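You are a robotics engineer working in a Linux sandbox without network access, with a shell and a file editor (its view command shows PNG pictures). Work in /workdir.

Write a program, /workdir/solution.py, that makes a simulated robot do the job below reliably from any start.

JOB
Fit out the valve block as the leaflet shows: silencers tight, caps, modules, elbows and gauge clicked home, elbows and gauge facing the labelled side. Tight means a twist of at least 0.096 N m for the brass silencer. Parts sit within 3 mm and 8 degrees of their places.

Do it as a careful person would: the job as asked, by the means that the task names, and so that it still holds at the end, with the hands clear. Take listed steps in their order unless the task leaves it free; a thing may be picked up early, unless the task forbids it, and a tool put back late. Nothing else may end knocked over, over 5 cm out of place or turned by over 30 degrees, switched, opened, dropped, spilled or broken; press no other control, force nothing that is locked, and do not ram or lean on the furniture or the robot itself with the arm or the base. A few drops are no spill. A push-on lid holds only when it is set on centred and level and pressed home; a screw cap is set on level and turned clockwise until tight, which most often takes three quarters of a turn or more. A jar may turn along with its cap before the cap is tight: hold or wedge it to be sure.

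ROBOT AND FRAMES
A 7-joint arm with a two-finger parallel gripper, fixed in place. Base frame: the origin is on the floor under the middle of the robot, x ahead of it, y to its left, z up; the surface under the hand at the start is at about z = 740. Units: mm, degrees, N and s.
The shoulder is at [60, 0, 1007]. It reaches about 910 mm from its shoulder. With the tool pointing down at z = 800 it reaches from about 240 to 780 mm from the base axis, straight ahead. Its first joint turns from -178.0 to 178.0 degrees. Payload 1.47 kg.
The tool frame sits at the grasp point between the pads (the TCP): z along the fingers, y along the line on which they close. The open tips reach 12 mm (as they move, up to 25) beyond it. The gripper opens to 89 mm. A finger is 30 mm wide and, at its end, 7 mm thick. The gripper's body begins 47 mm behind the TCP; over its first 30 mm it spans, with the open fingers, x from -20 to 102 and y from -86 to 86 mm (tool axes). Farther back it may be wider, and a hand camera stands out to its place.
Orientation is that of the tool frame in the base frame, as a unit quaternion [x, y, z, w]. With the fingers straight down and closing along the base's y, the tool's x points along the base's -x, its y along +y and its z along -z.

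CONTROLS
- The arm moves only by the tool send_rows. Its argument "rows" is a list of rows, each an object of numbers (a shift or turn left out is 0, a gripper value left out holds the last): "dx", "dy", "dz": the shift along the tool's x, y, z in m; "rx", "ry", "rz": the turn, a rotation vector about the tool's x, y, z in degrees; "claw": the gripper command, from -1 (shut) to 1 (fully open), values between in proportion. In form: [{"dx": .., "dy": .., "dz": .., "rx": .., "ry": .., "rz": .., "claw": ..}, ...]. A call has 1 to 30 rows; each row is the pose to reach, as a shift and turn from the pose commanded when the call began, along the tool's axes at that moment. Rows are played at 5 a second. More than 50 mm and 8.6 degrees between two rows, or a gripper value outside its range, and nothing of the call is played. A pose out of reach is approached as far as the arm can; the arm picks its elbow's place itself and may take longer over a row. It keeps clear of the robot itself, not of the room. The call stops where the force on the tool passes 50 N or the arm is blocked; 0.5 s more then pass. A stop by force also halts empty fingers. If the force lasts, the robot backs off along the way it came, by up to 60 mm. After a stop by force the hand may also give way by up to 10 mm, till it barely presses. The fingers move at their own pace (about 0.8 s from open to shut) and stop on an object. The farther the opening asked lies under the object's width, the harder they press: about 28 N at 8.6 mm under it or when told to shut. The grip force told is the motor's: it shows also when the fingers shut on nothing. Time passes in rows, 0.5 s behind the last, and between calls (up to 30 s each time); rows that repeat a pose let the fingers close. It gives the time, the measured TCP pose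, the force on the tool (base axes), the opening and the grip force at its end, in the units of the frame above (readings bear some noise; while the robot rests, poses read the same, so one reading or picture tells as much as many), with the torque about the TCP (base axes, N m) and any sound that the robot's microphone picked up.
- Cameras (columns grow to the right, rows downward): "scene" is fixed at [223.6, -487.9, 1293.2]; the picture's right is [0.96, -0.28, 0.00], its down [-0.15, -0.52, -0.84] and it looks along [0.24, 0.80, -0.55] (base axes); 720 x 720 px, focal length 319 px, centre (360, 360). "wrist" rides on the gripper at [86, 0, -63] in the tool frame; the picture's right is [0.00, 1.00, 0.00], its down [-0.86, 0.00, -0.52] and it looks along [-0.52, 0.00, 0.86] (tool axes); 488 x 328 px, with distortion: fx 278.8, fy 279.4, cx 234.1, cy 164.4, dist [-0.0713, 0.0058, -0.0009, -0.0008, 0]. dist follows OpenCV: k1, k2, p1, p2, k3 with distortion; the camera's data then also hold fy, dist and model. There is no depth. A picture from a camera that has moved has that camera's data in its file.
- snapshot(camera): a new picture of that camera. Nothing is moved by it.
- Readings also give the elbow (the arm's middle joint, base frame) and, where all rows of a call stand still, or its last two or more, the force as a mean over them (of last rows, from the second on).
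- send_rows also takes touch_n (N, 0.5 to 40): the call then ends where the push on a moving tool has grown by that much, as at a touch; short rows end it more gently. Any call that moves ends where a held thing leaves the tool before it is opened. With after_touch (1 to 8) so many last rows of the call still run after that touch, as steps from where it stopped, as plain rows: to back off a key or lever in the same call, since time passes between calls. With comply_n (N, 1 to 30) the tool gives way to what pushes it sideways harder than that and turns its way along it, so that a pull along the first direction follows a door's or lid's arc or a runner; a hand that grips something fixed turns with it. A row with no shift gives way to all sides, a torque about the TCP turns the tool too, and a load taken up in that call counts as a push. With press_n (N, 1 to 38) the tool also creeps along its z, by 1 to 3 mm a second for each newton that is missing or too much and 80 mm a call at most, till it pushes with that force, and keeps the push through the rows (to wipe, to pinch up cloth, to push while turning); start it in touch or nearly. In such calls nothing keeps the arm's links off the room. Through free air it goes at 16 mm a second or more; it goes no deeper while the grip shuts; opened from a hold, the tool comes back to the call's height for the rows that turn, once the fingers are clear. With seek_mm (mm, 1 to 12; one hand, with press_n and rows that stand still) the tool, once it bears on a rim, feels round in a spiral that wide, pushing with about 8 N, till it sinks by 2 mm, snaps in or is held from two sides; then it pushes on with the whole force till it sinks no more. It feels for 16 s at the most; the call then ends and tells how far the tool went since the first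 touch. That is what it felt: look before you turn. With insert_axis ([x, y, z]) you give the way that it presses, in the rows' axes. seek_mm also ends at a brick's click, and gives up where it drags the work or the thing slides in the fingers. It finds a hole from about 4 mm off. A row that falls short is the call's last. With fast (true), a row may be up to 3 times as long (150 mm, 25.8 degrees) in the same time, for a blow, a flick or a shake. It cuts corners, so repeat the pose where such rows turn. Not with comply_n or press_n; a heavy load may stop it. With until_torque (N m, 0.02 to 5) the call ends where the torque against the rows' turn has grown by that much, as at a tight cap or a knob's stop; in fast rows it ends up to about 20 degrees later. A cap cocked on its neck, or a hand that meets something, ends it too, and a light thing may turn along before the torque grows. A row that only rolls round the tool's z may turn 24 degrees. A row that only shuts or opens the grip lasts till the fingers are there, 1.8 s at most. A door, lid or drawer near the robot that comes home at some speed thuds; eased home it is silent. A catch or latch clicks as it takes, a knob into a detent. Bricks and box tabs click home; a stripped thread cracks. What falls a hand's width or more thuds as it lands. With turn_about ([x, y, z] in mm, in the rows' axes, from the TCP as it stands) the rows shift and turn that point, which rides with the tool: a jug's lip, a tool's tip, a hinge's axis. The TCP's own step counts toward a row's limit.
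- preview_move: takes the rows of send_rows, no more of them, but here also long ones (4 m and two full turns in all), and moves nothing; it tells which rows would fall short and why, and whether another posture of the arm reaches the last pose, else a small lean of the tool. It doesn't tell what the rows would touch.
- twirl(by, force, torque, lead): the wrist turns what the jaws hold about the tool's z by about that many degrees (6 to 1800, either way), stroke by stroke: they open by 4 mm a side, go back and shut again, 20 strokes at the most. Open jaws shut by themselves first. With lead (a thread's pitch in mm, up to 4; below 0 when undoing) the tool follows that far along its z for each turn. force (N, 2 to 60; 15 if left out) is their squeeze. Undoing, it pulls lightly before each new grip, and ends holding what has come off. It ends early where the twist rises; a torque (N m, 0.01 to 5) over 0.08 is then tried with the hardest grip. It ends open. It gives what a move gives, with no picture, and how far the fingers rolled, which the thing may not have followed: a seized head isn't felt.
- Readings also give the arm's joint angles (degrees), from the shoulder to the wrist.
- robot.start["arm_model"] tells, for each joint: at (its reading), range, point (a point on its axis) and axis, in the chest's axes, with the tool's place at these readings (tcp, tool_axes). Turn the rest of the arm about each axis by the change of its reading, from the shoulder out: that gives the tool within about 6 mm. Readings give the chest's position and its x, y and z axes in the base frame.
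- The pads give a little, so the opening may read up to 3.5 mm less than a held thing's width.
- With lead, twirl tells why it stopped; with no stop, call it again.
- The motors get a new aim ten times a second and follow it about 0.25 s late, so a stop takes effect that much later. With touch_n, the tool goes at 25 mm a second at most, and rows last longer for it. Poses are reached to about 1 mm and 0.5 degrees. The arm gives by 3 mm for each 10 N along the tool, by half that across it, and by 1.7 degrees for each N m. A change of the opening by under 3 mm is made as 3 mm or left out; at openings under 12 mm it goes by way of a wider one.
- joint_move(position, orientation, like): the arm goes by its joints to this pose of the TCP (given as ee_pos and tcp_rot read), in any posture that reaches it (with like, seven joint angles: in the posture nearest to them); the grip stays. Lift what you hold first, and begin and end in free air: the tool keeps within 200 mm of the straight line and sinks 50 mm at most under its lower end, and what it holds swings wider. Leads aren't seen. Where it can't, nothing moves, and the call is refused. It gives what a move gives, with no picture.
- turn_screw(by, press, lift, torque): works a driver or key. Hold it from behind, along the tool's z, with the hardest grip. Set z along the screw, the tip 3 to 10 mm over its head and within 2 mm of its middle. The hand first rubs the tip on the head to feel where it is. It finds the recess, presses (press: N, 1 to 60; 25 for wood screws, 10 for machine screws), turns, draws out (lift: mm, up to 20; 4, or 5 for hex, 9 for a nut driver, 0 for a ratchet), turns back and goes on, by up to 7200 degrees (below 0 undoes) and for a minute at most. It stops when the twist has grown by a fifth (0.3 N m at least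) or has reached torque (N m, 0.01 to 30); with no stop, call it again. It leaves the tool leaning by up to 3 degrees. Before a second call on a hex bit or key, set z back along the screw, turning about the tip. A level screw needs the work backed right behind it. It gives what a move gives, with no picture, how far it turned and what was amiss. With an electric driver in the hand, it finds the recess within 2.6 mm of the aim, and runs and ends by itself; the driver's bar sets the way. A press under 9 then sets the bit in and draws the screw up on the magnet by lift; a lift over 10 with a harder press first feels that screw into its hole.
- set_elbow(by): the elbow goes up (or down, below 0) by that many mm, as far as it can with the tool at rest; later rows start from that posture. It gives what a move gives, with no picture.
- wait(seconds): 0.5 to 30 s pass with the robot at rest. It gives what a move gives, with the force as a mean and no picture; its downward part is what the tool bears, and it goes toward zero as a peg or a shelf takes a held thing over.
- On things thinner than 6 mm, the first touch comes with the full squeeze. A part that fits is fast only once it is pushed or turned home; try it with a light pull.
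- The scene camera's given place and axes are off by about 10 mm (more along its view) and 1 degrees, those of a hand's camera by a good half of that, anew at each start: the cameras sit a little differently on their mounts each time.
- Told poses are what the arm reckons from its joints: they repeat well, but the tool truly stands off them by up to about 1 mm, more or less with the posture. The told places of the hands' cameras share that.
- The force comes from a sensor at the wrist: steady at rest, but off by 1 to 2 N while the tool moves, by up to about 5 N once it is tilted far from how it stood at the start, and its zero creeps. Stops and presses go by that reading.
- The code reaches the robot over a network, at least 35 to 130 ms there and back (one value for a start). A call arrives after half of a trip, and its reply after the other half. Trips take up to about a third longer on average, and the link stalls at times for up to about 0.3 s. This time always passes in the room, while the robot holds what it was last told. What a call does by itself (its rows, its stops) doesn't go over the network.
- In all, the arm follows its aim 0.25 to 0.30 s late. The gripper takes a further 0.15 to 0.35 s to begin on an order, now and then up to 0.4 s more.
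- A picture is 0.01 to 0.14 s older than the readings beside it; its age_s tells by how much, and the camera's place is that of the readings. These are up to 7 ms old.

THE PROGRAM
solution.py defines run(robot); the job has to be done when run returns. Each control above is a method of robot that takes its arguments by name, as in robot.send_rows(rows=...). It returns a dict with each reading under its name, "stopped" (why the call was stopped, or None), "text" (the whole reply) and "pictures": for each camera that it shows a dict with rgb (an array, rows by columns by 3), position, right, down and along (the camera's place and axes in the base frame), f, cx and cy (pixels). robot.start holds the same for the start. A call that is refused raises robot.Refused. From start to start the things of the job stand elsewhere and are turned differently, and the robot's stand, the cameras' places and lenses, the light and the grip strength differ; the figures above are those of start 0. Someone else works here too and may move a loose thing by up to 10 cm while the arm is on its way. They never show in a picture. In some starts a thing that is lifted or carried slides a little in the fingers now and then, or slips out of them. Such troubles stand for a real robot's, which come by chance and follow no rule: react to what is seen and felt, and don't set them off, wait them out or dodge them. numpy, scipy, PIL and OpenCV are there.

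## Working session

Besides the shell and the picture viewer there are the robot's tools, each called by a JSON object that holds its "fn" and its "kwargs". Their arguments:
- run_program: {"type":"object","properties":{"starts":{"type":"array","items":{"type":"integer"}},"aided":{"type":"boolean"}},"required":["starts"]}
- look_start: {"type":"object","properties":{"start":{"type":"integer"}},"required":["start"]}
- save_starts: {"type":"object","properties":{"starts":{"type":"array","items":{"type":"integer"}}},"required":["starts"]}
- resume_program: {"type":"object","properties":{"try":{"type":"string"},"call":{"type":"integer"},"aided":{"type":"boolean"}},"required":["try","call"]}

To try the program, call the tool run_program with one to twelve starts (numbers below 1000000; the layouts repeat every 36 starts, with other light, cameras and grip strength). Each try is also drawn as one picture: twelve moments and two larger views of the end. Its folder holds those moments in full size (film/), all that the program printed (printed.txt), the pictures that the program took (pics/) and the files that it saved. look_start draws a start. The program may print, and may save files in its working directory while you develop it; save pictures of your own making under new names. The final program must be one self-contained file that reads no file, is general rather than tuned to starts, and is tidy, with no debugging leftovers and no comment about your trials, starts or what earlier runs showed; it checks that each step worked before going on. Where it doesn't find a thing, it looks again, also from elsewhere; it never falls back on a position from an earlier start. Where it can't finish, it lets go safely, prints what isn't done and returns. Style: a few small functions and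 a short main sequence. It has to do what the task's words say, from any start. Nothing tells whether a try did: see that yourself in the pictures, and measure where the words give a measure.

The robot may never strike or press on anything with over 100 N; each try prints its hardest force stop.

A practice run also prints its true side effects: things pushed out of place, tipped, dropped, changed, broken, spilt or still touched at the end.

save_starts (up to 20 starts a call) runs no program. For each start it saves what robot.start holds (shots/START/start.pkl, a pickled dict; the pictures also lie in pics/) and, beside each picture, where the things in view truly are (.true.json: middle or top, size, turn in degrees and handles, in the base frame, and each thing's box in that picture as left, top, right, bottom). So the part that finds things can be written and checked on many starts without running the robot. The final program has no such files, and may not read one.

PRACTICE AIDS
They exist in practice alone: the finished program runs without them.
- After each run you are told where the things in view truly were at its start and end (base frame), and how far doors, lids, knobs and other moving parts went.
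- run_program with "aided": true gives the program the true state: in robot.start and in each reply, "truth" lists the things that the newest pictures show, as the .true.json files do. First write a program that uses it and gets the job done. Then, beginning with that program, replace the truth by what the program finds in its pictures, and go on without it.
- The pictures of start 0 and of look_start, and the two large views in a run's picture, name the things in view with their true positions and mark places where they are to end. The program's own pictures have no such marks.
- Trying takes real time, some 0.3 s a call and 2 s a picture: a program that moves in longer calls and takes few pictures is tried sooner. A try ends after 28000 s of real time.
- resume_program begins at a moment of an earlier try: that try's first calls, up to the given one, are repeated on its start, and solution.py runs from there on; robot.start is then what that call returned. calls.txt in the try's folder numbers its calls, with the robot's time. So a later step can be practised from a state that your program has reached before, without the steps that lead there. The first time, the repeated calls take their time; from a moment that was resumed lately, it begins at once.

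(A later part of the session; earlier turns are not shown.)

```bash
cd /workdir; cat src/c_vision.py src/d_arm.py
```

```text
# ---------------------------------------------------------------- pictures

COLOURS = ("", "red", "gold", "black", "blue", "grey")
COLOUR_WEIGHTS = np.array([0, 1, 1, 1, 4, 0.4])
SLOPES = 8
CANVAS = (540, 360)


def ramp(value, zero, one):
    return np.clip((value - zero) / (one - zero), 0, 1)


def colour_maps(light):
    """How well each pixel shows each of COLOURS; light is 1 on the bare table."""
    r, g, b = light.transpose(2, 0, 1)
    redder, yellower, bluer = (r - g) / (r + g + 0.2), (g - b) / (g + b + 0.2), (b - r) / (b + r + 0.2)
    blue = ramp(bluer, 0.1, 0.24)
    gold = ramp(np.minimum(1.6 * yellower, -bluer), 0.07, 0.2)
    return [0 * r, ramp(redder - np.maximum(yellower, 0) / 2, 0.12, 0.3), gold,
            ramp(light.max(2), 0.6, 0.44) * (1 - gold), blue, ramp(bluer, 0.005, 0.04)]


def edge_maps(tone):
    """How well each pixel shows an edge whose normal has each of SLOPES directions."""
    du, dv = (cv2.Sobel(tone, cv2.CV_32F, *order, scale=1 / 8) for order in ((1, 0), (0, 1)))
    uu, uv, vv = (du * du).sum(2), (du * dv).sum(2), (dv * dv).sum(2)
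    maps = []
    for angle in np.arange(SLOPES) * 2 * np.pi / SLOPES:
        excess = np.sqrt(np.maximum((uu - vv) * float(np.cos(angle)) + 2 * uv * float(np.sin(angle)), 0))
        maps.append(excess / (excess + 0.03))
    return maps


class Picture:
    """A picture of the wrist camera, without distortion, with maps of its colours and edges."""

    def __init__(self, shot, tool, opening, mount):
        self.told = pose(shot["position"], np.transpose([shot["right"], shot["down"], shot["along"]]))
        self.tool, self.camera = tool, self.told @ mount
        lens = np.array([[shot["f"], 0, shot["cx"]], [0, shot["fy"], shot["cy"]], [0, 0, 1]])
        self.lens = lens + [[0, 0, 20], [0, 0, 14], [0, 0, 0]]
        u, v = cv2.initUndistortRectifyMap(lens, np.array(shot["dist"], float), None, self.lens, CANVAS, cv2.CV_32F)
        self.rgb = cv2.remap(shot["rgb"], u, v, cv2.INTER_CUBIC, borderMode=cv2.BORDER_REPLICATE)
        rows, columns = shot["rgb"].shape[:2]
        fingers = self.mask([apply(tool, points) for points in finger_boxes(opening)[:4]], 3)
        self.valid = (u > 1) & (v > 1) & (u < columns - 2) & (v < rows - 2) & ~fingers
        self.valid[[0, -1]] = self.valid[:, [0, -1]] = False
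        light = cv2.GaussianBlur(self.rgb.astype(np.float32), (0, 0), 0.7)
        light /= self._white(light[self.valid][::7])
        self.tone = np.sqrt(light + 0.06)
        self.maps = np.dstack(colour_maps(light) + edge_maps(self.tone))
        self.maps[~self.valid] = 0.45

    @staticmethod
    def _white(pixels):
        """The colour of the table: the usual one among the pixels without much colour."""
        plain = (np.ptp(pixels, axis=1) < 0.25 * pixels.max(1)) & (pixels.max(1) > 55)
        return np.median(pixels[plain] if plain.any() else pixels, axis=0)

    @property
    def eye(self):
        return self.camera[:3, 3]

    def project(self, points):
        seen = apply(inv(self.camera), points) @ self.lens.T
        return np.clip(seen[..., :2] / np.maximum(seen[..., 2:], 1), -5000, 5000)

    def onto(self, pixel, height):
        """The point at this height that the pixel shows."""
        ray = self.camera[:3, :3] @ np.linalg.solve(self.lens, np.r_[pixel, 1])
        return self.eye + ray * (height - self.eye[2]) / min(ray[2], -1e-3)

    def scale(self, point):
        """Pixels per mm at the point."""
        return self.lens[0, 0] / max(apply(inv(self.camera), point)[2], 1)

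    def shows(self, pixels):
        u, v = np.clip(np.rint(pixels).astype(int), 0, np.subtract(CANVAS, 1)).T
        return self.valid[v, u]

    def mask(self, solids, margin):
        """The pixels that these convex solids cover."""
        covered = np.zeros(CANVAS[::-1], np.uint8)
        for points in solids:
            if apply(inv(self.camera), points)[:, 2].max() > 0:
                cv2.fillConvexPoly(covered, cv2.convexHull(np.rint(self.project(points)).astype(np.int32)), 1)
        return cv2.dilate(covered, np.ones((2 * margin + 1,) * 2)) > 0

    def plan_view(self, image, frame, size):
        """The image as it lies on a plane, of which frame takes a cell (column, row, 0) to the base frame."""
        warp = self.lens @ (inv(self.camera) @ frame)[:3, [0, 1, 3]]
        return cv2.warpPerspective(image, warp, (size, size), flags=cv2.INTER_LINEAR | cv2.WARP_INVERSE_MAP)


# ---------------------------------------------------------------- shapes in pictures

def cues(picture, shape, T):
    """What the shape at T should look like: rows of point, index of a map and weight in mm squared."""
    eye = apply(inv(T), picture.eye)
    spots, colours, facing = shape.seen_faces(eye)
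    points, stretch = shape.seen_edges(eye)
    along = picture.project(apply(T, points + stretch)) - picture.project(apply(T, points))
    slope = np.rint(np.arctan2(along[:, 0], -along[:, 1]) / np.pi * SLOPES).astype(int) % SLOPES
    index = np.array([COLOURS.index(colour) for colour in colours], int)
    length = np.linalg.norm(along, axis=1) / picture.scale(apply(T, shape.centre))
    return (apply(T, np.vstack([spots, points])), np.r_[index, len(COLOURS) + slope],
            np.r_[facing * COLOUR_WEIGHTS[index] * shape.spot_area, 8 * length])


@dataclass
class Match:
    """How a shape at a pose agrees with a picture."""
    evidence: float             # grows with all that agrees, shrinks with all that doesn't
    colour: float               # these three are shares, from 0 to 1
    outline: float
    visible: float


def match(picture, shape, T, cover=()):
    """Compares the shape at T with the picture, where none of the covering (shape, pose) pairs hides it."""
    points, index, weights = cues(picture, shape, T)
    pixels = picture.project(points)
    seen = picture.shows(pixels)
    for other, place in cover:
        seen &= ~other.hides(apply(inv(place), points), apply(inv(place), picture.eye))
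    u, v = np.rint(pixels[seen]).astype(int).T
    values, edge, used = picture.maps[v, u, index[seen]], index[seen] >= len(COLOURS), weights[seen]
    colour, outline = ((values * used)[part].sum() / (used[part].sum() + 1e-6) for part in (~edge, edge))
    return Match((values - 0.45) @ used, colour, outline, used.sum() / (weights.sum() + 1e-6))


def slid(picture, shape, T, reach, steps_each_way=7):
    """The best level shift of T within reach (mm), as evidence and pose."""
    points, index, weights = cues(picture, shape, T)
    middle = apply(T, shape.centre)
    span = int(reach * picture.scale(middle)) + 1
    steps = np.arange(-span, span + 1, max(1, span // steps_each_way))
    du, dv = (grid.reshape(-1, 1) for grid in np.meshgrid(steps, steps))
    u, v = np.rint(picture.project(points)).astype(int).T
    values = picture.maps[np.clip(v + dv, 0, CANVAS[1] - 1), np.clip(u + du, 0, CANVAS[0] - 1), index]
    evidence = (values - 0.45) @ weights
    best = evidence.argmax()
    moved = picture.onto(picture.project(middle) + (du[best, 0], dv[best, 0]), middle[2])
    return evidence[best], pose(moved - middle) @ T


def edge_pairs(picture, shape, T, reach):
    """Pairs the shape's edges with the picture's, within reach (pixels): points, pixels, normals, weights."""
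    points, stretch = shape.seen_edges(apply(inv(T), picture.eye))
    pixels = picture.project(apply(T, points))
    along = picture.project(apply(T, points + stretch)) - pixels
    normals = unit(along) @ [[0, 1], [-1, 0]]
    steps = np.arange(-reach - 0.5, reach + 0.6, 0.25)
    lines = np.float32(np.vstack([pixels[:, None] + normals[:, None] * steps[:, None], np.zeros((1, len(steps), 2))]))
    tones = cv2.remap(picture.tone, lines[..., 0], lines[..., 1], cv2.INTER_CUBIC)[:-1]
    contrast, steps = np.linalg.norm(tones[:, 4:] - tones[:, :-4], axis=2), steps[2:-2]
    best = (contrast * np.exp(-(steps / reach) ** 2)).argmax(1)
    peak = contrast[np.arange(len(best)), best]
    found = pixels + normals * steps[best, None]
    good = (peak > 0.02) & (best > 0) & (best < len(steps) - 1) & picture.shows(found) & picture.shows(pixels)
    weights = np.linalg.norm(along, axis=1) * np.minimum(peak / 0.1, 1)
    return points[good], found[good], normals[good], weights[good]


def misses(picture, T, pairs):
    """By how many pixels each paired edge point of a shape at T misses its edge."""
    points, pixels, normals, _ = pairs
    return ((picture.project(apply(T, points)) - pixels) * normals).sum(1)


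def solve(errors, start, spread, weights, softness):
    """The parameters, known to about spread around 0, that make the errors small; outliers count little."""
    x = np.array(start, float)
    for _ in range(3):
        now = errors(x)
        slopes = np.array([errors(x + 0.01 * step) - now for step in np.eye(len(x))]).T / 0.01
        trust = slopes.T * weights / (1 + (now / softness) ** 2) / 4
        x -= np.linalg.solve(trust @ slopes + np.diag(spread ** -2.0), trust @ now + x / spread ** 2)
    return x


LEVEL = np.array([20, 20, 0.01, 0.01, 0.01, 20])
FREE = np.array([20, 20, 3, 3, 3, 20])


def fitted(pictures, shape, T, spread=LEVEL, reaches=(4, 3, 2, 2)):
    """T, moved so that the shape's edges lie on the pictures' edges; spread tells how free each axis is."""
    def moved(x):
        return nudged(T @ pose(shape.centre), x) @ pose(-shape.centre)

    x = np.zeros(6)
    for reach in reaches:
        pairs = [edge_pairs(picture, shape, moved(x), reach) for picture in pictures]
        x = solve(lambda x: np.concatenate([misses(p, moved(x), q) for p, q in zip(pictures, pairs)]),
                  x, spread, np.concatenate([q[3] for q in pairs]), reach / 4)
    return moved(x)


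def guesses(picture, kind, pixel, ground, count=3):
    """The likeliest poses of a part of this kind that shows its colour at the pixel."""
    found = []
    for number, (up, rest) in enumerate(zip(kind.ups, kind.rests)):
        full_turn = 360 // kind.symmetry if abs(up[2]) == 1 else 360
        for yaw in range(0, full_turn, 12):
            T = turn(Z, yaw) @ rest
            spot = apply(T, kind.mark)
            T = pose(picture.onto(pixel, ground + spot[2]) - spot) @ T
            evidence, T = slid(picture, kind.shape, T, 0.45 * kind.shape.radius)
            found.append((evidence * (0.85 if number else 1), T, number, yaw))
    found.sort(key=lambda guess: -guess[0])
    chosen = []
    for guess in found:
        if all(guess[2] != other[2] or 30 < abs(guess[3] - other[3]) < 330 for other in chosen):
            chosen.append(guess)
    return [guess[1] for guess in chosen[:count]]


def edge_field(shape, yaw, cell, half):
    """The shape's level edges as seen from above, as cosine and sine of twice their normals' angles."""
    points, stretch = shape.seen_edges(1e5 * Z)
    points, stretch = points[points[:, 2] < 1], stretch[points[:, 2] < 1]
    columns, rows = (np.rint(apply(turn(Z, yaw), points)[:, :2] / cell).astype(int) + half).T
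    angles = 2 * (np.arctan2(stretch[:, 0], -stretch[:, 1]) + np.radians(yaw))
    field = np.zeros((2 * half + 1, 2 * half + 1, 2), np.float32)
    np.add.at(field, (rows, columns), np.c_[np.cos(angles), np.sin(angles)] * np.linalg.norm(stretch, axis=1)[:, None])
    return field


def block_peak(picture, height):
    """Where the block's top, were it at this height, agrees best with the picture: agreement and pose."""
    cell, size, half = 2, 450, 88
    frame = pose(picture.onto(picture.lens[:2, 2], height) - (cell * size / 2, cell * size / 2, 0), cell * np.eye(3))
    angles = np.arange(SLOPES) * 2 * np.pi / SLOPES
    field = np.dstack(edge_maps(picture.plan_view(picture.tone, frame, size))) @ np.c_[np.cos(angles), np.sin(angles)]
    field[picture.plan_view(np.float32(picture.valid), frame, size) < 0.99] = 0
    field = cv2.GaussianBlur(np.float32(field), (0, 0), 0.8)
    peaks = []
    for yaw in np.arange(-180, 30, 1.5):
        pattern = edge_field(BLOCK_TOP, yaw, cell, half) + 5 * edge_field(PORT_RIMS, yaw, cell, half)
        _, value, _, where = cv2.minMaxLoc(cv2.matchTemplate(field, pattern, cv2.TM_CCORR))
        peaks.append((value, pose(apply(frame, np.r_[np.add(where, half), 0])) @ turn(Z, yaw)))
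    return max(peaks, key=lambda peak: peak[0])


def sighting(picture, guess):
    """The picture, the block's pose in it and its paired edges; None where its ports don't show near the guess."""
    T = fitted([picture], BLOCK_TOP, guess, np.array([20, 20, 10, 2, 2, 5]), (5, 4, 3, 2, 2))
    ports = match(picture, PORT_RIMS, T)
    return (picture, T, edge_pairs(picture, BLOCK_TOP, T, 2)) if ports.outline > 0.66 and ports.visible > 0.4 else None


def spot_block(picture):
    """Searches the whole picture for the block."""
    peaks = [block_peak(picture, TABLE + BLOCK_HEIGHT + error) for error in (-20, -10, 0, 10, 20)]
    return sighting(picture, max(peaks, key=lambda peak: peak[0])[1])


def calibrated(sightings):
    """The camera's mount and the block's pose that explain all sightings."""
    pictures, poses, pairs = zip(*sightings)
    level = pose((*poses[0][:2, 3], TABLE + BLOCK_HEIGHT)) @ turn(Z, heading(poses[0][:3, 0]))

    def errors(x):
        for picture in pictures:
            picture.camera = picture.told @ nudged(np.eye(4), x[:6])
        return np.concatenate([misses(p, nudged(level, x[6:]), q) for p, q in zip(pictures, pairs)])

    x, spread = np.zeros(12), np.array([4, 4, 8, 0.4, 0.4, 0.4, 50, 50, 1, 0.01, 0.01, 5])
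    for softness in (20, 3, 0.7):
        x = solve(errors, x, spread, np.concatenate([q[3] for q in pairs]), softness)
    return nudged(np.eye(4), x[:6]), nudged(level, x[6:])


def spot_leaflet(picture, block):
    """The leaflet's pose behind the block, or None where it doesn't show."""
    tried = [block @ pose((x, y, -BLOCK_HEIGHT)) @ turn(Z, yaw)
             for x in (-120, -40, 40, 120) for y in (190, 260) for yaw in np.arange(-21, 22, 1.5)]
    found = sorted((slid(picture, LEAFLET, T, 45, 15) for T in tried), key=lambda guess: -guess[0])
    T = max((fitted([picture], LEAFLET, T) for _, T in found[:12]), key=lambda T: match(picture, LEAFLET, T).evidence)
    return T if match(picture, LEAFLET, T).outline > 0.55 else None


# ---------------------------------------------------------------- the arm

WIDE_OPEN = 89


class Setback(Exception):
    """A step did not go as planned; it may be tried again."""


class Arm:
    """The robot's controls in terms of poses, and its kinematics."""

    def __init__(self, robot):
        self.robot, self.sounds = robot, []
        model, chest = robot.start["arm_model"], np.array(robot.start["chest position"])
        self.zero, self.limits = np.array(model["at"]), np.array(model["range"], float).T
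        self.axes, self.pivots = unit(np.array(model["axis"], float)), np.array(model["point"]) + chest
        self.home = pose(model["tcp"] + chest, Rotation.from_matrix(np.transpose(model["tool_axes"])).as_matrix())
        self.shoulder = self.pivots[1]
        self._note(robot.start)

    def _note(self, reply):
        self.tool = pose(reply["ee_pos"], Rotation.from_quat(reply["tcp_rot"]).as_matrix())
        self.joints, self.opening = np.array(reply["joint angles"]), reply["grip_width"]
        self.force, self.reply = np.array(reply.get("mean force", reply["force"])), reply
        return reply

    def call(self, control, **arguments):
        try:
            return self._note(getattr(self.robot, control)(**arguments))
        except self.robot.Refused as refusal:
            raise Setback(f"{control} was refused: {refusal}")

    def forward(self, joints):
        """The tool's pose at these joint angles, with a point and the direction of each joint's axis."""
        R, shift, pivots, axes = np.eye(3), np.zeros(3), [], []
        for axis, pivot, angle in zip(self.axes, self.pivots, np.radians(joints - self.zero)):
            pivots.append(R @ pivot + shift)
            axes.append(R @ axis)
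            R = R @ cv2.Rodrigues(axis * angle)[0]
            shift = pivots[-1] - R @ pivot
        return pose(shift, R) @ self.home, np.array(pivots), np.array(axes)

    def posture(self, target, near=None):
        """Joint angles for the tool's pose, elbow up and clear of their limits, or None."""
        if near is None:
            bearing = heading(target[:3, 3] - self.shoulder)
            roll = (bearing - heading(target[:3, 1]) + 90) % 360 - 180
            near = np.array([bearing, 15, 0, 105, 0, 60, np.clip(roll, -160, 160)])
        joints, ease = near, np.array([1, 1, 0.15, 1, 1, 1, 1])
        for _ in range(30):
            tool, pivots, axes = self.forward(joints)
            error = np.r_[(target - tool)[:3, 3] / 300, cv2.Rodrigues(target[:3, :3] @ tool[:3, :3].T)[0].ravel()]
            if np.abs(error).max() < 1e-3:
                return joints
            slopes = np.r_[np.cross(axes, tool[:3, 3] - pivots).T / 300, axes.T] * ease
            step = ease * (slopes.T @ np.linalg.solve(slopes @ slopes.T + 1e-3 * np.eye(6), error))
            step *= min(1, 0.5 / np.abs(step).max())
            joints = np.clip(joints + np.degrees(step), self.limits[0] + 8, self.limits[1] - 8)
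        return None

    def link_points(self, joints):
        """Points round the forearm and the wrist."""
        pivots = self.forward(joints)[1]
        line = np.vstack([np.linspace(pivots[3], pivots[5], 8), np.linspace(pivots[5], pivots[6], 3)])
        return (line[:, None] + 55 * np.vstack([np.eye(3), -np.eye(3)])).reshape(-1, 3)

    def swing(self, goal):
        """Goes straight in joint angles, in stretches that are short enough to keep to that line."""
        start = self.joints
        count = int((np.abs(goal - start) / (40, 30, 40, 40, 50, 40, 120)).max()) + 1
        for joints in np.linspace(start, goal, count + 1)[1:]:
            tool = self.forward(joints)[0]
            reply = self.call("joint_move", position=tool[:3, 3].tolist(), like=joints.tolist(),
                              orientation=Rotation.from_matrix(tool[:3, :3]).as_quat().tolist())
            if reply["stopped"]:
                raise Setback(f"the arm was stopped on its way: {reply['stopped']}")

    def glide(self, target, pace=15, **options):
        """Goes straight to the tool's pose, by pace mm in a row; tells whether it was stopped."""
        way = inv(self.tool) @ target
        step = np.r_[way[:3, 3] / 1000, rotvec(way)]
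        count = int(max(np.linalg.norm(way[:3, 3]) / pace, np.linalg.norm(step[3:]) / 6)) + 1
        for done in range(0, count, 30):
            rows = [dict(zip(("dx", "dy", "dz", "rx", "ry", "rz"), (step * row / count).tolist()))
                    for row in range(1, min(30, count - done) + 1)]
            if self.call("send_rows", rows=rows, **options)["stopped"]:
                return True
        return False

    def shift(self, by, pace=15, **options):
        return self.glide(pose(by) @ self.tool, pace, **options)

    def settle(self, target):
        """Goes to the tool's pose through free air, and makes up for what is missing."""
        for _ in range(3):
            miss = inv(self.tool) @ target
            if np.linalg.norm(miss[:3, 3]) < 0.35 and np.linalg.norm(rotvec(miss)) < 0.3:
                return
            if self.glide(target):
                raise Setback(f"the arm was stopped: {self.reply['stopped']}")
        if np.linalg.norm((self.tool - target)[:3, 3]) > 1.5:
            raise Setback("the arm fell short of its aim")

    def grip(self, opening):
        self.call("send_rows", rows=[{"claw": float(np.clip(2 * opening / WIDE_OPEN - 1, -1, 1))}])
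```

```bash
cd /workdir; cat src/e_bench.py src/f_worker.py
```

```text
# ---------------------------------------------------------------- what is known of the bench

MAP_SIZE = 2000
MAP = pose((-600, -1000, 0))        # takes a cell of a map to the base frame
BOARD_HEIGHT = 15


@dataclass(eq=False)
class Part:
    kind: Kind
    pose: np.ndarray
    sharpness: float = 0            # pixels per mm in the picture that its pose is from
    seated: bool = False

    @property
    def centre(self):
        return apply(self.pose, self.kind.shape.centre)

    @property
    def solids(self):
        return [apply(self.pose, points) for points in self.kind.shape.solids]


class Relief:
    """The height of everything over the table, cell by cell, widened by a margin."""

    def __init__(self, ground, solids, margin):
        self.heights = ground.copy()
        for points in solids:
            outline = cv2.convexHull(self.cells(points).astype(np.int32))
            column, row, width, depth = cv2.boundingRect(outline)
            patch = np.zeros((depth, width), np.float32)
            cv2.fillConvexPoly(patch, outline - (column, row), float(points[:, 2].max()))
            under = self.heights[row:row + depth, column:column + width]
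            np.maximum(under, patch, out=under)
        self.heights = cv2.dilate(self.heights, np.ones((2 * margin + 1,) * 2))

    @staticmethod
    def cells(points):
        return np.clip(np.rint(points[..., :2] - MAP[:2, 3]).astype(int), 0, MAP_SIZE - 1)

    def at(self, points):
        cells = self.cells(points)
        return self.heights[cells[..., 1], cells[..., 0]]

    def clearance(self, points):
        """By how much the lowest of the points stands over what is under it."""
        return (points[..., 2] - self.at(points)).min(-1)


class Bench:
    """The block, the leaflet, the fitting board and the parts, as far as they were seen."""

    def __init__(self, shoulder):
        self.block = self.leaflet = None
        self.column = rod(80, TABLE, shoulder[2] + 60, at=(*shoulder[:2], 0))
        self.board = np.zeros((MAP_SIZE, MAP_SIZE), bool)
        self.parts = []

    @property
    def table(self):
        return TABLE if self.block is None else self.block[2, 3] - BLOCK_HEIGHT

    def fixtures(self):
        """Shape and pose of all that stays where it is."""
        things = [(BLOCK, self.block), (LEAFLET, self.leaflet)]
        return ([(shape, T) for shape, T in things if T is not None]
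                + [(part.kind.shape, part.pose) for part in self.parts if part.seated])

    def relief(self, margin, without=None):
        if self.leaflet is None:        # it may stand anywhere
            return Relief(np.full(self.board.shape, TABLE + 270, np.float32), [self.column], margin)
        solids = [apply(self.block, points) for points in BLOCK.solids]
        solids += [points for part in self.parts if part is not without for points in part.solids]
        solids += [apply(self.leaflet, points) for points in LEAFLET_STEPS]
        return Relief(np.float32(self.table + BOARD_HEIGHT * self.board), solids + [self.column], margin)

    def ground(self, picture, pixel):
        """The height of the surface on which a part that shows at this pixel rests."""
        x, y, _ = apply(inv(self.block), picture.onto(pixel, self.block[2, 3] + 10))
        if abs(x) < 160 and abs(y) < 55:
            return self.block[2, 3]
        column, row = Relief.cells(picture.onto(pixel, self.table + BOARD_HEIGHT + 10))
        return self.table + BOARD_HEIGHT * self.board[row, column]

    def in_work_area(self, point):
        x, y, _ = apply(inv(self.block), point)
        return abs(x) < 680 and -400 < y < 400

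    def overlaps(self, part, others):
        """Whether the part reaches well into the block or into one of the others."""
        inner = apply(part.pose, part.kind.shape.faces[:, 0] - 3 * part.kind.shape.faces[:, 1])
        things = [(BLOCK, self.block)] + [(other.kind.shape, other.pose) for other in others]
        return any((shape.distance(apply(inv(T), inner)) < 0).mean() > 0.15 for shape, T in things
                   if np.linalg.norm(apply(T, shape.centre) - part.centre) < shape.radius + part.kind.shape.radius)

    def cover(self, part):
        """What may hide the part."""
        near = [other for other in self.parts if other is not part and np.linalg.norm(other.centre - part.centre) < 90]
        return [(BLOCK, self.block)] + [(other.kind.shape, other.pose) for other in near]

    def compare(self, picture, part):
        return match(picture, part.kind.shape, part.pose, self.cover(part))

    def take_in(self, picture):
        """Brings the board and the loose parts up to date, as far as the picture shows them."""
        self._note_board(picture)
        for part in [part for part in self.parts if not part.seated]:
            self._follow(picture, part)
        for colour in ("black", "gold", "red", "blue"):
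            for pixel in self._blobs(picture, colour):
                self._identify(picture, colour, pixel)

    def _note_board(self, picture):
        fixed = picture.mask([apply(T, points) for shape, T in self.fixtures() for points in shape.solids], 4)
        blue = np.uint8((picture.maps[..., COLOURS.index("blue")] > 0.6) & ~fixed)
        level = pose((0, 0, self.table + BOARD_HEIGHT)) @ MAP
        board = cv2.morphologyEx(picture.plan_view(blue, level, MAP_SIZE), cv2.MORPH_OPEN, np.ones((17, 17)))
        board = cv2.morphologyEx(board, cv2.MORPH_CLOSE, np.ones((45, 45)))
        seen = picture.plan_view(np.uint8(picture.valid & ~fixed), level, MAP_SIZE)
        near = cv2.circle(np.zeros_like(seen), Relief.cells(picture.eye).tolist(), int(1.3 * (picture.eye[2] - self.table)), 1, -1)
        self.board = np.where(cv2.erode(seen, np.ones((19, 19))) & near, board > 0, self.board)

    def _follow(self, picture, part):
        """Refits a known part, or forgets it if it is no longer there."""
        sharpness, before = picture.scale(part.centre), self.compare(picture, part)
        if before.visible < 0.75 or sharpness < 0.7:
            return
        old = part.pose
        part.pose = fitted([picture], part.kind.shape, slid(picture, part.kind.shape, old, 4)[1])
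        if not part.kind.fits(self.compare(picture, part)):
            self.parts.remove(part)
        elif sharpness < 0.8 * part.sharpness and part.kind.fits(before):
            part.pose = old
        else:
            part.sharpness = sharpness

    def _explained(self, picture):
        """The pixels of all that is known, but for the block's top."""
        top = picture.mask([apply(self.block, box(-158, 158, -53, 53, 0, 0))], 0)
        block = picture.mask([apply(self.block, points) for points in BLOCK.solids], 2) & ~top
        others = [points for part in self.parts for points in part.solids] + [apply(self.leaflet, LEAFLET.corners)]
        return block | picture.mask(others, 4) | ~picture.valid

    def _blobs(self, picture, colour):
        """The middles of the patches of this colour that nothing known explains."""
        least, most = {"black": (300, 9000), "gold": (90, 3000), "red": (60, 2000), "blue": (6, 260)}[colour]
        patches = np.uint8((picture.maps[..., COLOURS.index(colour)] > 0.5) & ~self._explained(picture))
        if colour == "black":
            patches = cv2.morphologyEx(patches, cv2.MORPH_OPEN, np.ones((7, 7)))
        _, _, sizes, middles = cv2.connectedComponentsWithStats(patches)
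        for size, pixel in zip(sizes[1:, 4], middles[1:]):
            point = picture.onto(pixel, self.table + 10)
            sharpness = picture.scale(point)
            if sharpness > 0.55 and least < size / sharpness ** 2 < most and self.in_work_area(point):
                yield pixel

    def _identify(self, picture, colour, pixel):
        """Adds the part that best explains a patch of colour, if there is one."""
        ground = self.ground(picture, pixel)
        found = [Part(kind, fitted([picture], kind.shape, T)) for kind in KINDS if kind.colour == colour
                 for T in guesses(picture, kind, pixel, ground)]
        found = [(self.compare(picture, part), part) for part in found if not self.overlaps(part, self.parts)]
        found = [(agreement.evidence * (0.85 if part.kind.rest_at(part.pose)[0] else 1), agreement, part) for agreement, part in found]
        _, agreement, part = max(found, key=lambda entry: entry[0], default=(0, None, None))
        if part and part.kind.fits(agreement) and agreement.visible > 0.8:
            part.sharpness = picture.scale(part.centre)
            self.parts.append(part)


# ---------------------------------------------------------------- moving about and looking

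def camera_pose(point, bearing, slant, distance):
    """A camera that looks at the point, toward this bearing and this far off straight down."""
    axes = (turn(Z, bearing) @ turn(Y, 180 - slant) @ turn(Z, 90))[:3, :3]
    return pose(point - distance * axes[:, 2], axes)


class Worker:
    """The arm and its camera at the bench."""

    def __init__(self, robot):
        self.arm = Arm(robot)
        self.bench = Bench(self.arm.shoulder)
        self.mount = np.eye(4)
        self.first = Picture(robot.start["pictures"]["wrist"], self.arm.tool, self.arm.opening, self.mount)
        self.told_camera = inv(self.arm.tool) @ self.first.told
        self.held = self.hold = None        # the part in the hand, and its pose in the tool's frame
        self.chance = np.random.default_rng(0)

    def photograph(self):
        shot = self.arm.robot.snapshot(camera="wrist")["pictures"]["wrist"]
        return Picture(shot, self.arm.tool, self.arm.opening, self.mount)

    def body(self):
        """Points on the hand and on what it holds, in the tool's frame."""
        points = hand_points(round(self.arm.opening))
        return points if self.held is None else np.vstack([points, apply(self.hold, self.held.kind.shape.corners)])

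    def raised(self, tool, relief):
        """The tool's pose, lifted until the hand is well clear of everything."""
        return pose(max(0, 25 - relief.clearance(apply(tool, self.body()))) * Z) @ tool

    def passes(self, corners, relief):
        """Whether the arm keeps clear of everything on the way through these postures."""
        body = self.body()[::2]
        for start, end in zip(corners, corners[1:]):
            for joints in np.linspace(start, end, int(np.abs(end - start).max() / 2.5) + 2):
                if relief.clearance(np.vstack([apply(self.arm.forward(joints)[0], body), self.arm.link_points(joints)])) < 12:
                    return False
        return True

    def travel(self, target):
        """Goes over everything to the target, or to where the hand is just clear above it."""
        arm, relief = self.arm, self.bench.relief(15, self.held)
        over, rise = self.raised(target, relief), self.raised(arm.tool, relief)
        goal = arm.posture(over)
        if goal is None:
            raise Setback("the place is out of reach")
        if rise[2, 3] > arm.tool[2, 3] + 5:
            arm.glide(rise)
        for lean in (0, 4, 8, 15, 25, 40):
            back = lean * np.eye(7)[1]
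            route = [arm.joints, arm.joints - back, goal - back, goal] if lean else [arm.joints, goal]
            if self.passes(route, relief):
                for joints in route[1:]:
                    arm.swing(joints)
                return over
        raise Setback("there is no free way")

    def viewpoint(self, point, bearing, slant, distance):
        """The free and reachable pose of the tool that comes nearest to giving this view."""
        relief, body = self.bench.relief(15, self.held), self.body()
        changes = itertools.product(range(-180, 180, 20), range(-60, 61, 10), (0, 40, 80, 140))
        for swerve, tip, farther in sorted(changes, key=lambda c: abs(c[0]) / 2 + abs(c[1]) + c[2] / 2.5):
            if -25 <= slant + tip <= 60:
                camera = camera_pose(point, bearing + swerve, slant + tip, distance + farther)
                tool = camera @ inv(self.told_camera @ self.mount)
                if relief.clearance(apply(tool, body)) > 25 and self.arm.posture(tool) is not None:
                    yield tool

    def look(self, point, bearing, slant, distance):
        """Takes a picture of the point, from as near as can be to this view."""
        for tool in itertools.islice(self.viewpoint(point, bearing, slant, distance), 0, 12, 3):
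            try:
                self.travel(tool)
            except Setback:
                continue
            self.arm.call("wait", seconds=0.5)
            return self.photograph()
        raise Setback("no view of the place can be had")

    def bearing(self, point):
        return heading(point - self.arm.shoulder)


def high_views(worker):
    """Pictures from high over the bench, all round."""
    yield worker.first
    for radius, bearing in itertools.product((480, 620), (0, 35, -30, 60, -55)):
        point = apply(turn(Z, bearing), radius * X) + (*worker.arm.shoulder[:2], TABLE)
        with suppress(Setback):
            yield worker.look(point, bearing, 20, 450)


def find_block(worker):
    """Finds the block and the leaflet behind it from high above; gives the sighting of the block."""
    bench = worker.bench
    seen = next(filter(None, map(spot_block, high_views(worker))), None)
    if seen is None:
        raise Setback("the block is nowhere to be seen")
    worker.mount, bench.block = calibrated([seen])
    for aside, swerve in ((0, 0), (-100, 20), (100, -20)):
        picture = worker.look(apply(bench.block, np.array([aside, 130, 0])), heading(bench.block[:3, 1]) + swerve, 30, 480)
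        bench.leaflet = spot_leaflet(picture, bench.block)
        if bench.leaflet is not None:
            return seen
    raise Setback("the leaflet is nowhere to be seen")


def calibrate(worker, first):
    """Views the block from several sides, to learn where it is and how the camera sits on the hand."""
    bench, sightings = worker.bench, [first]
    views = ((0, 0, 0, 270), (0, 0, 50, 220), (-90, 20, 25, 190), (-60, 60, -10, 230), (-60, 110, 25, 230),
             (90, -20, 25, 190), (60, -60, -10, 230), (60, -110, 25, 230))
    for x, swerve, slant, distance in views:
        with suppress(Setback):
            picture = worker.look(apply(bench.block, np.array([x, -10, 0])), heading(bench.block[:3, 1]) + swerve, slant, distance)
            sightings += filter(None, [sighting(picture, slid(picture, BLOCK_TOP, bench.block, 16, 14)[1])])
            worker.mount, bench.block = calibrated(sightings)
    if len(sightings) < 5:
        raise Setback("the block's ports show too poorly")


def survey(worker, swerve=0):
    """Looks over all of the bench for loose parts."""
    bench = worker.bench
    for row, y in enumerate((-200, -30, 140)):
        for x in (-450, -150, 150, 450)[::(-1) ** row]:
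            point = apply(bench.block, np.array([x, y, -BLOCK_HEIGHT]))
            with suppress(Setback):
                bench.take_in(worker.look(point, heading(bench.block[:3, 1]) + swerve, 10, 290))
```

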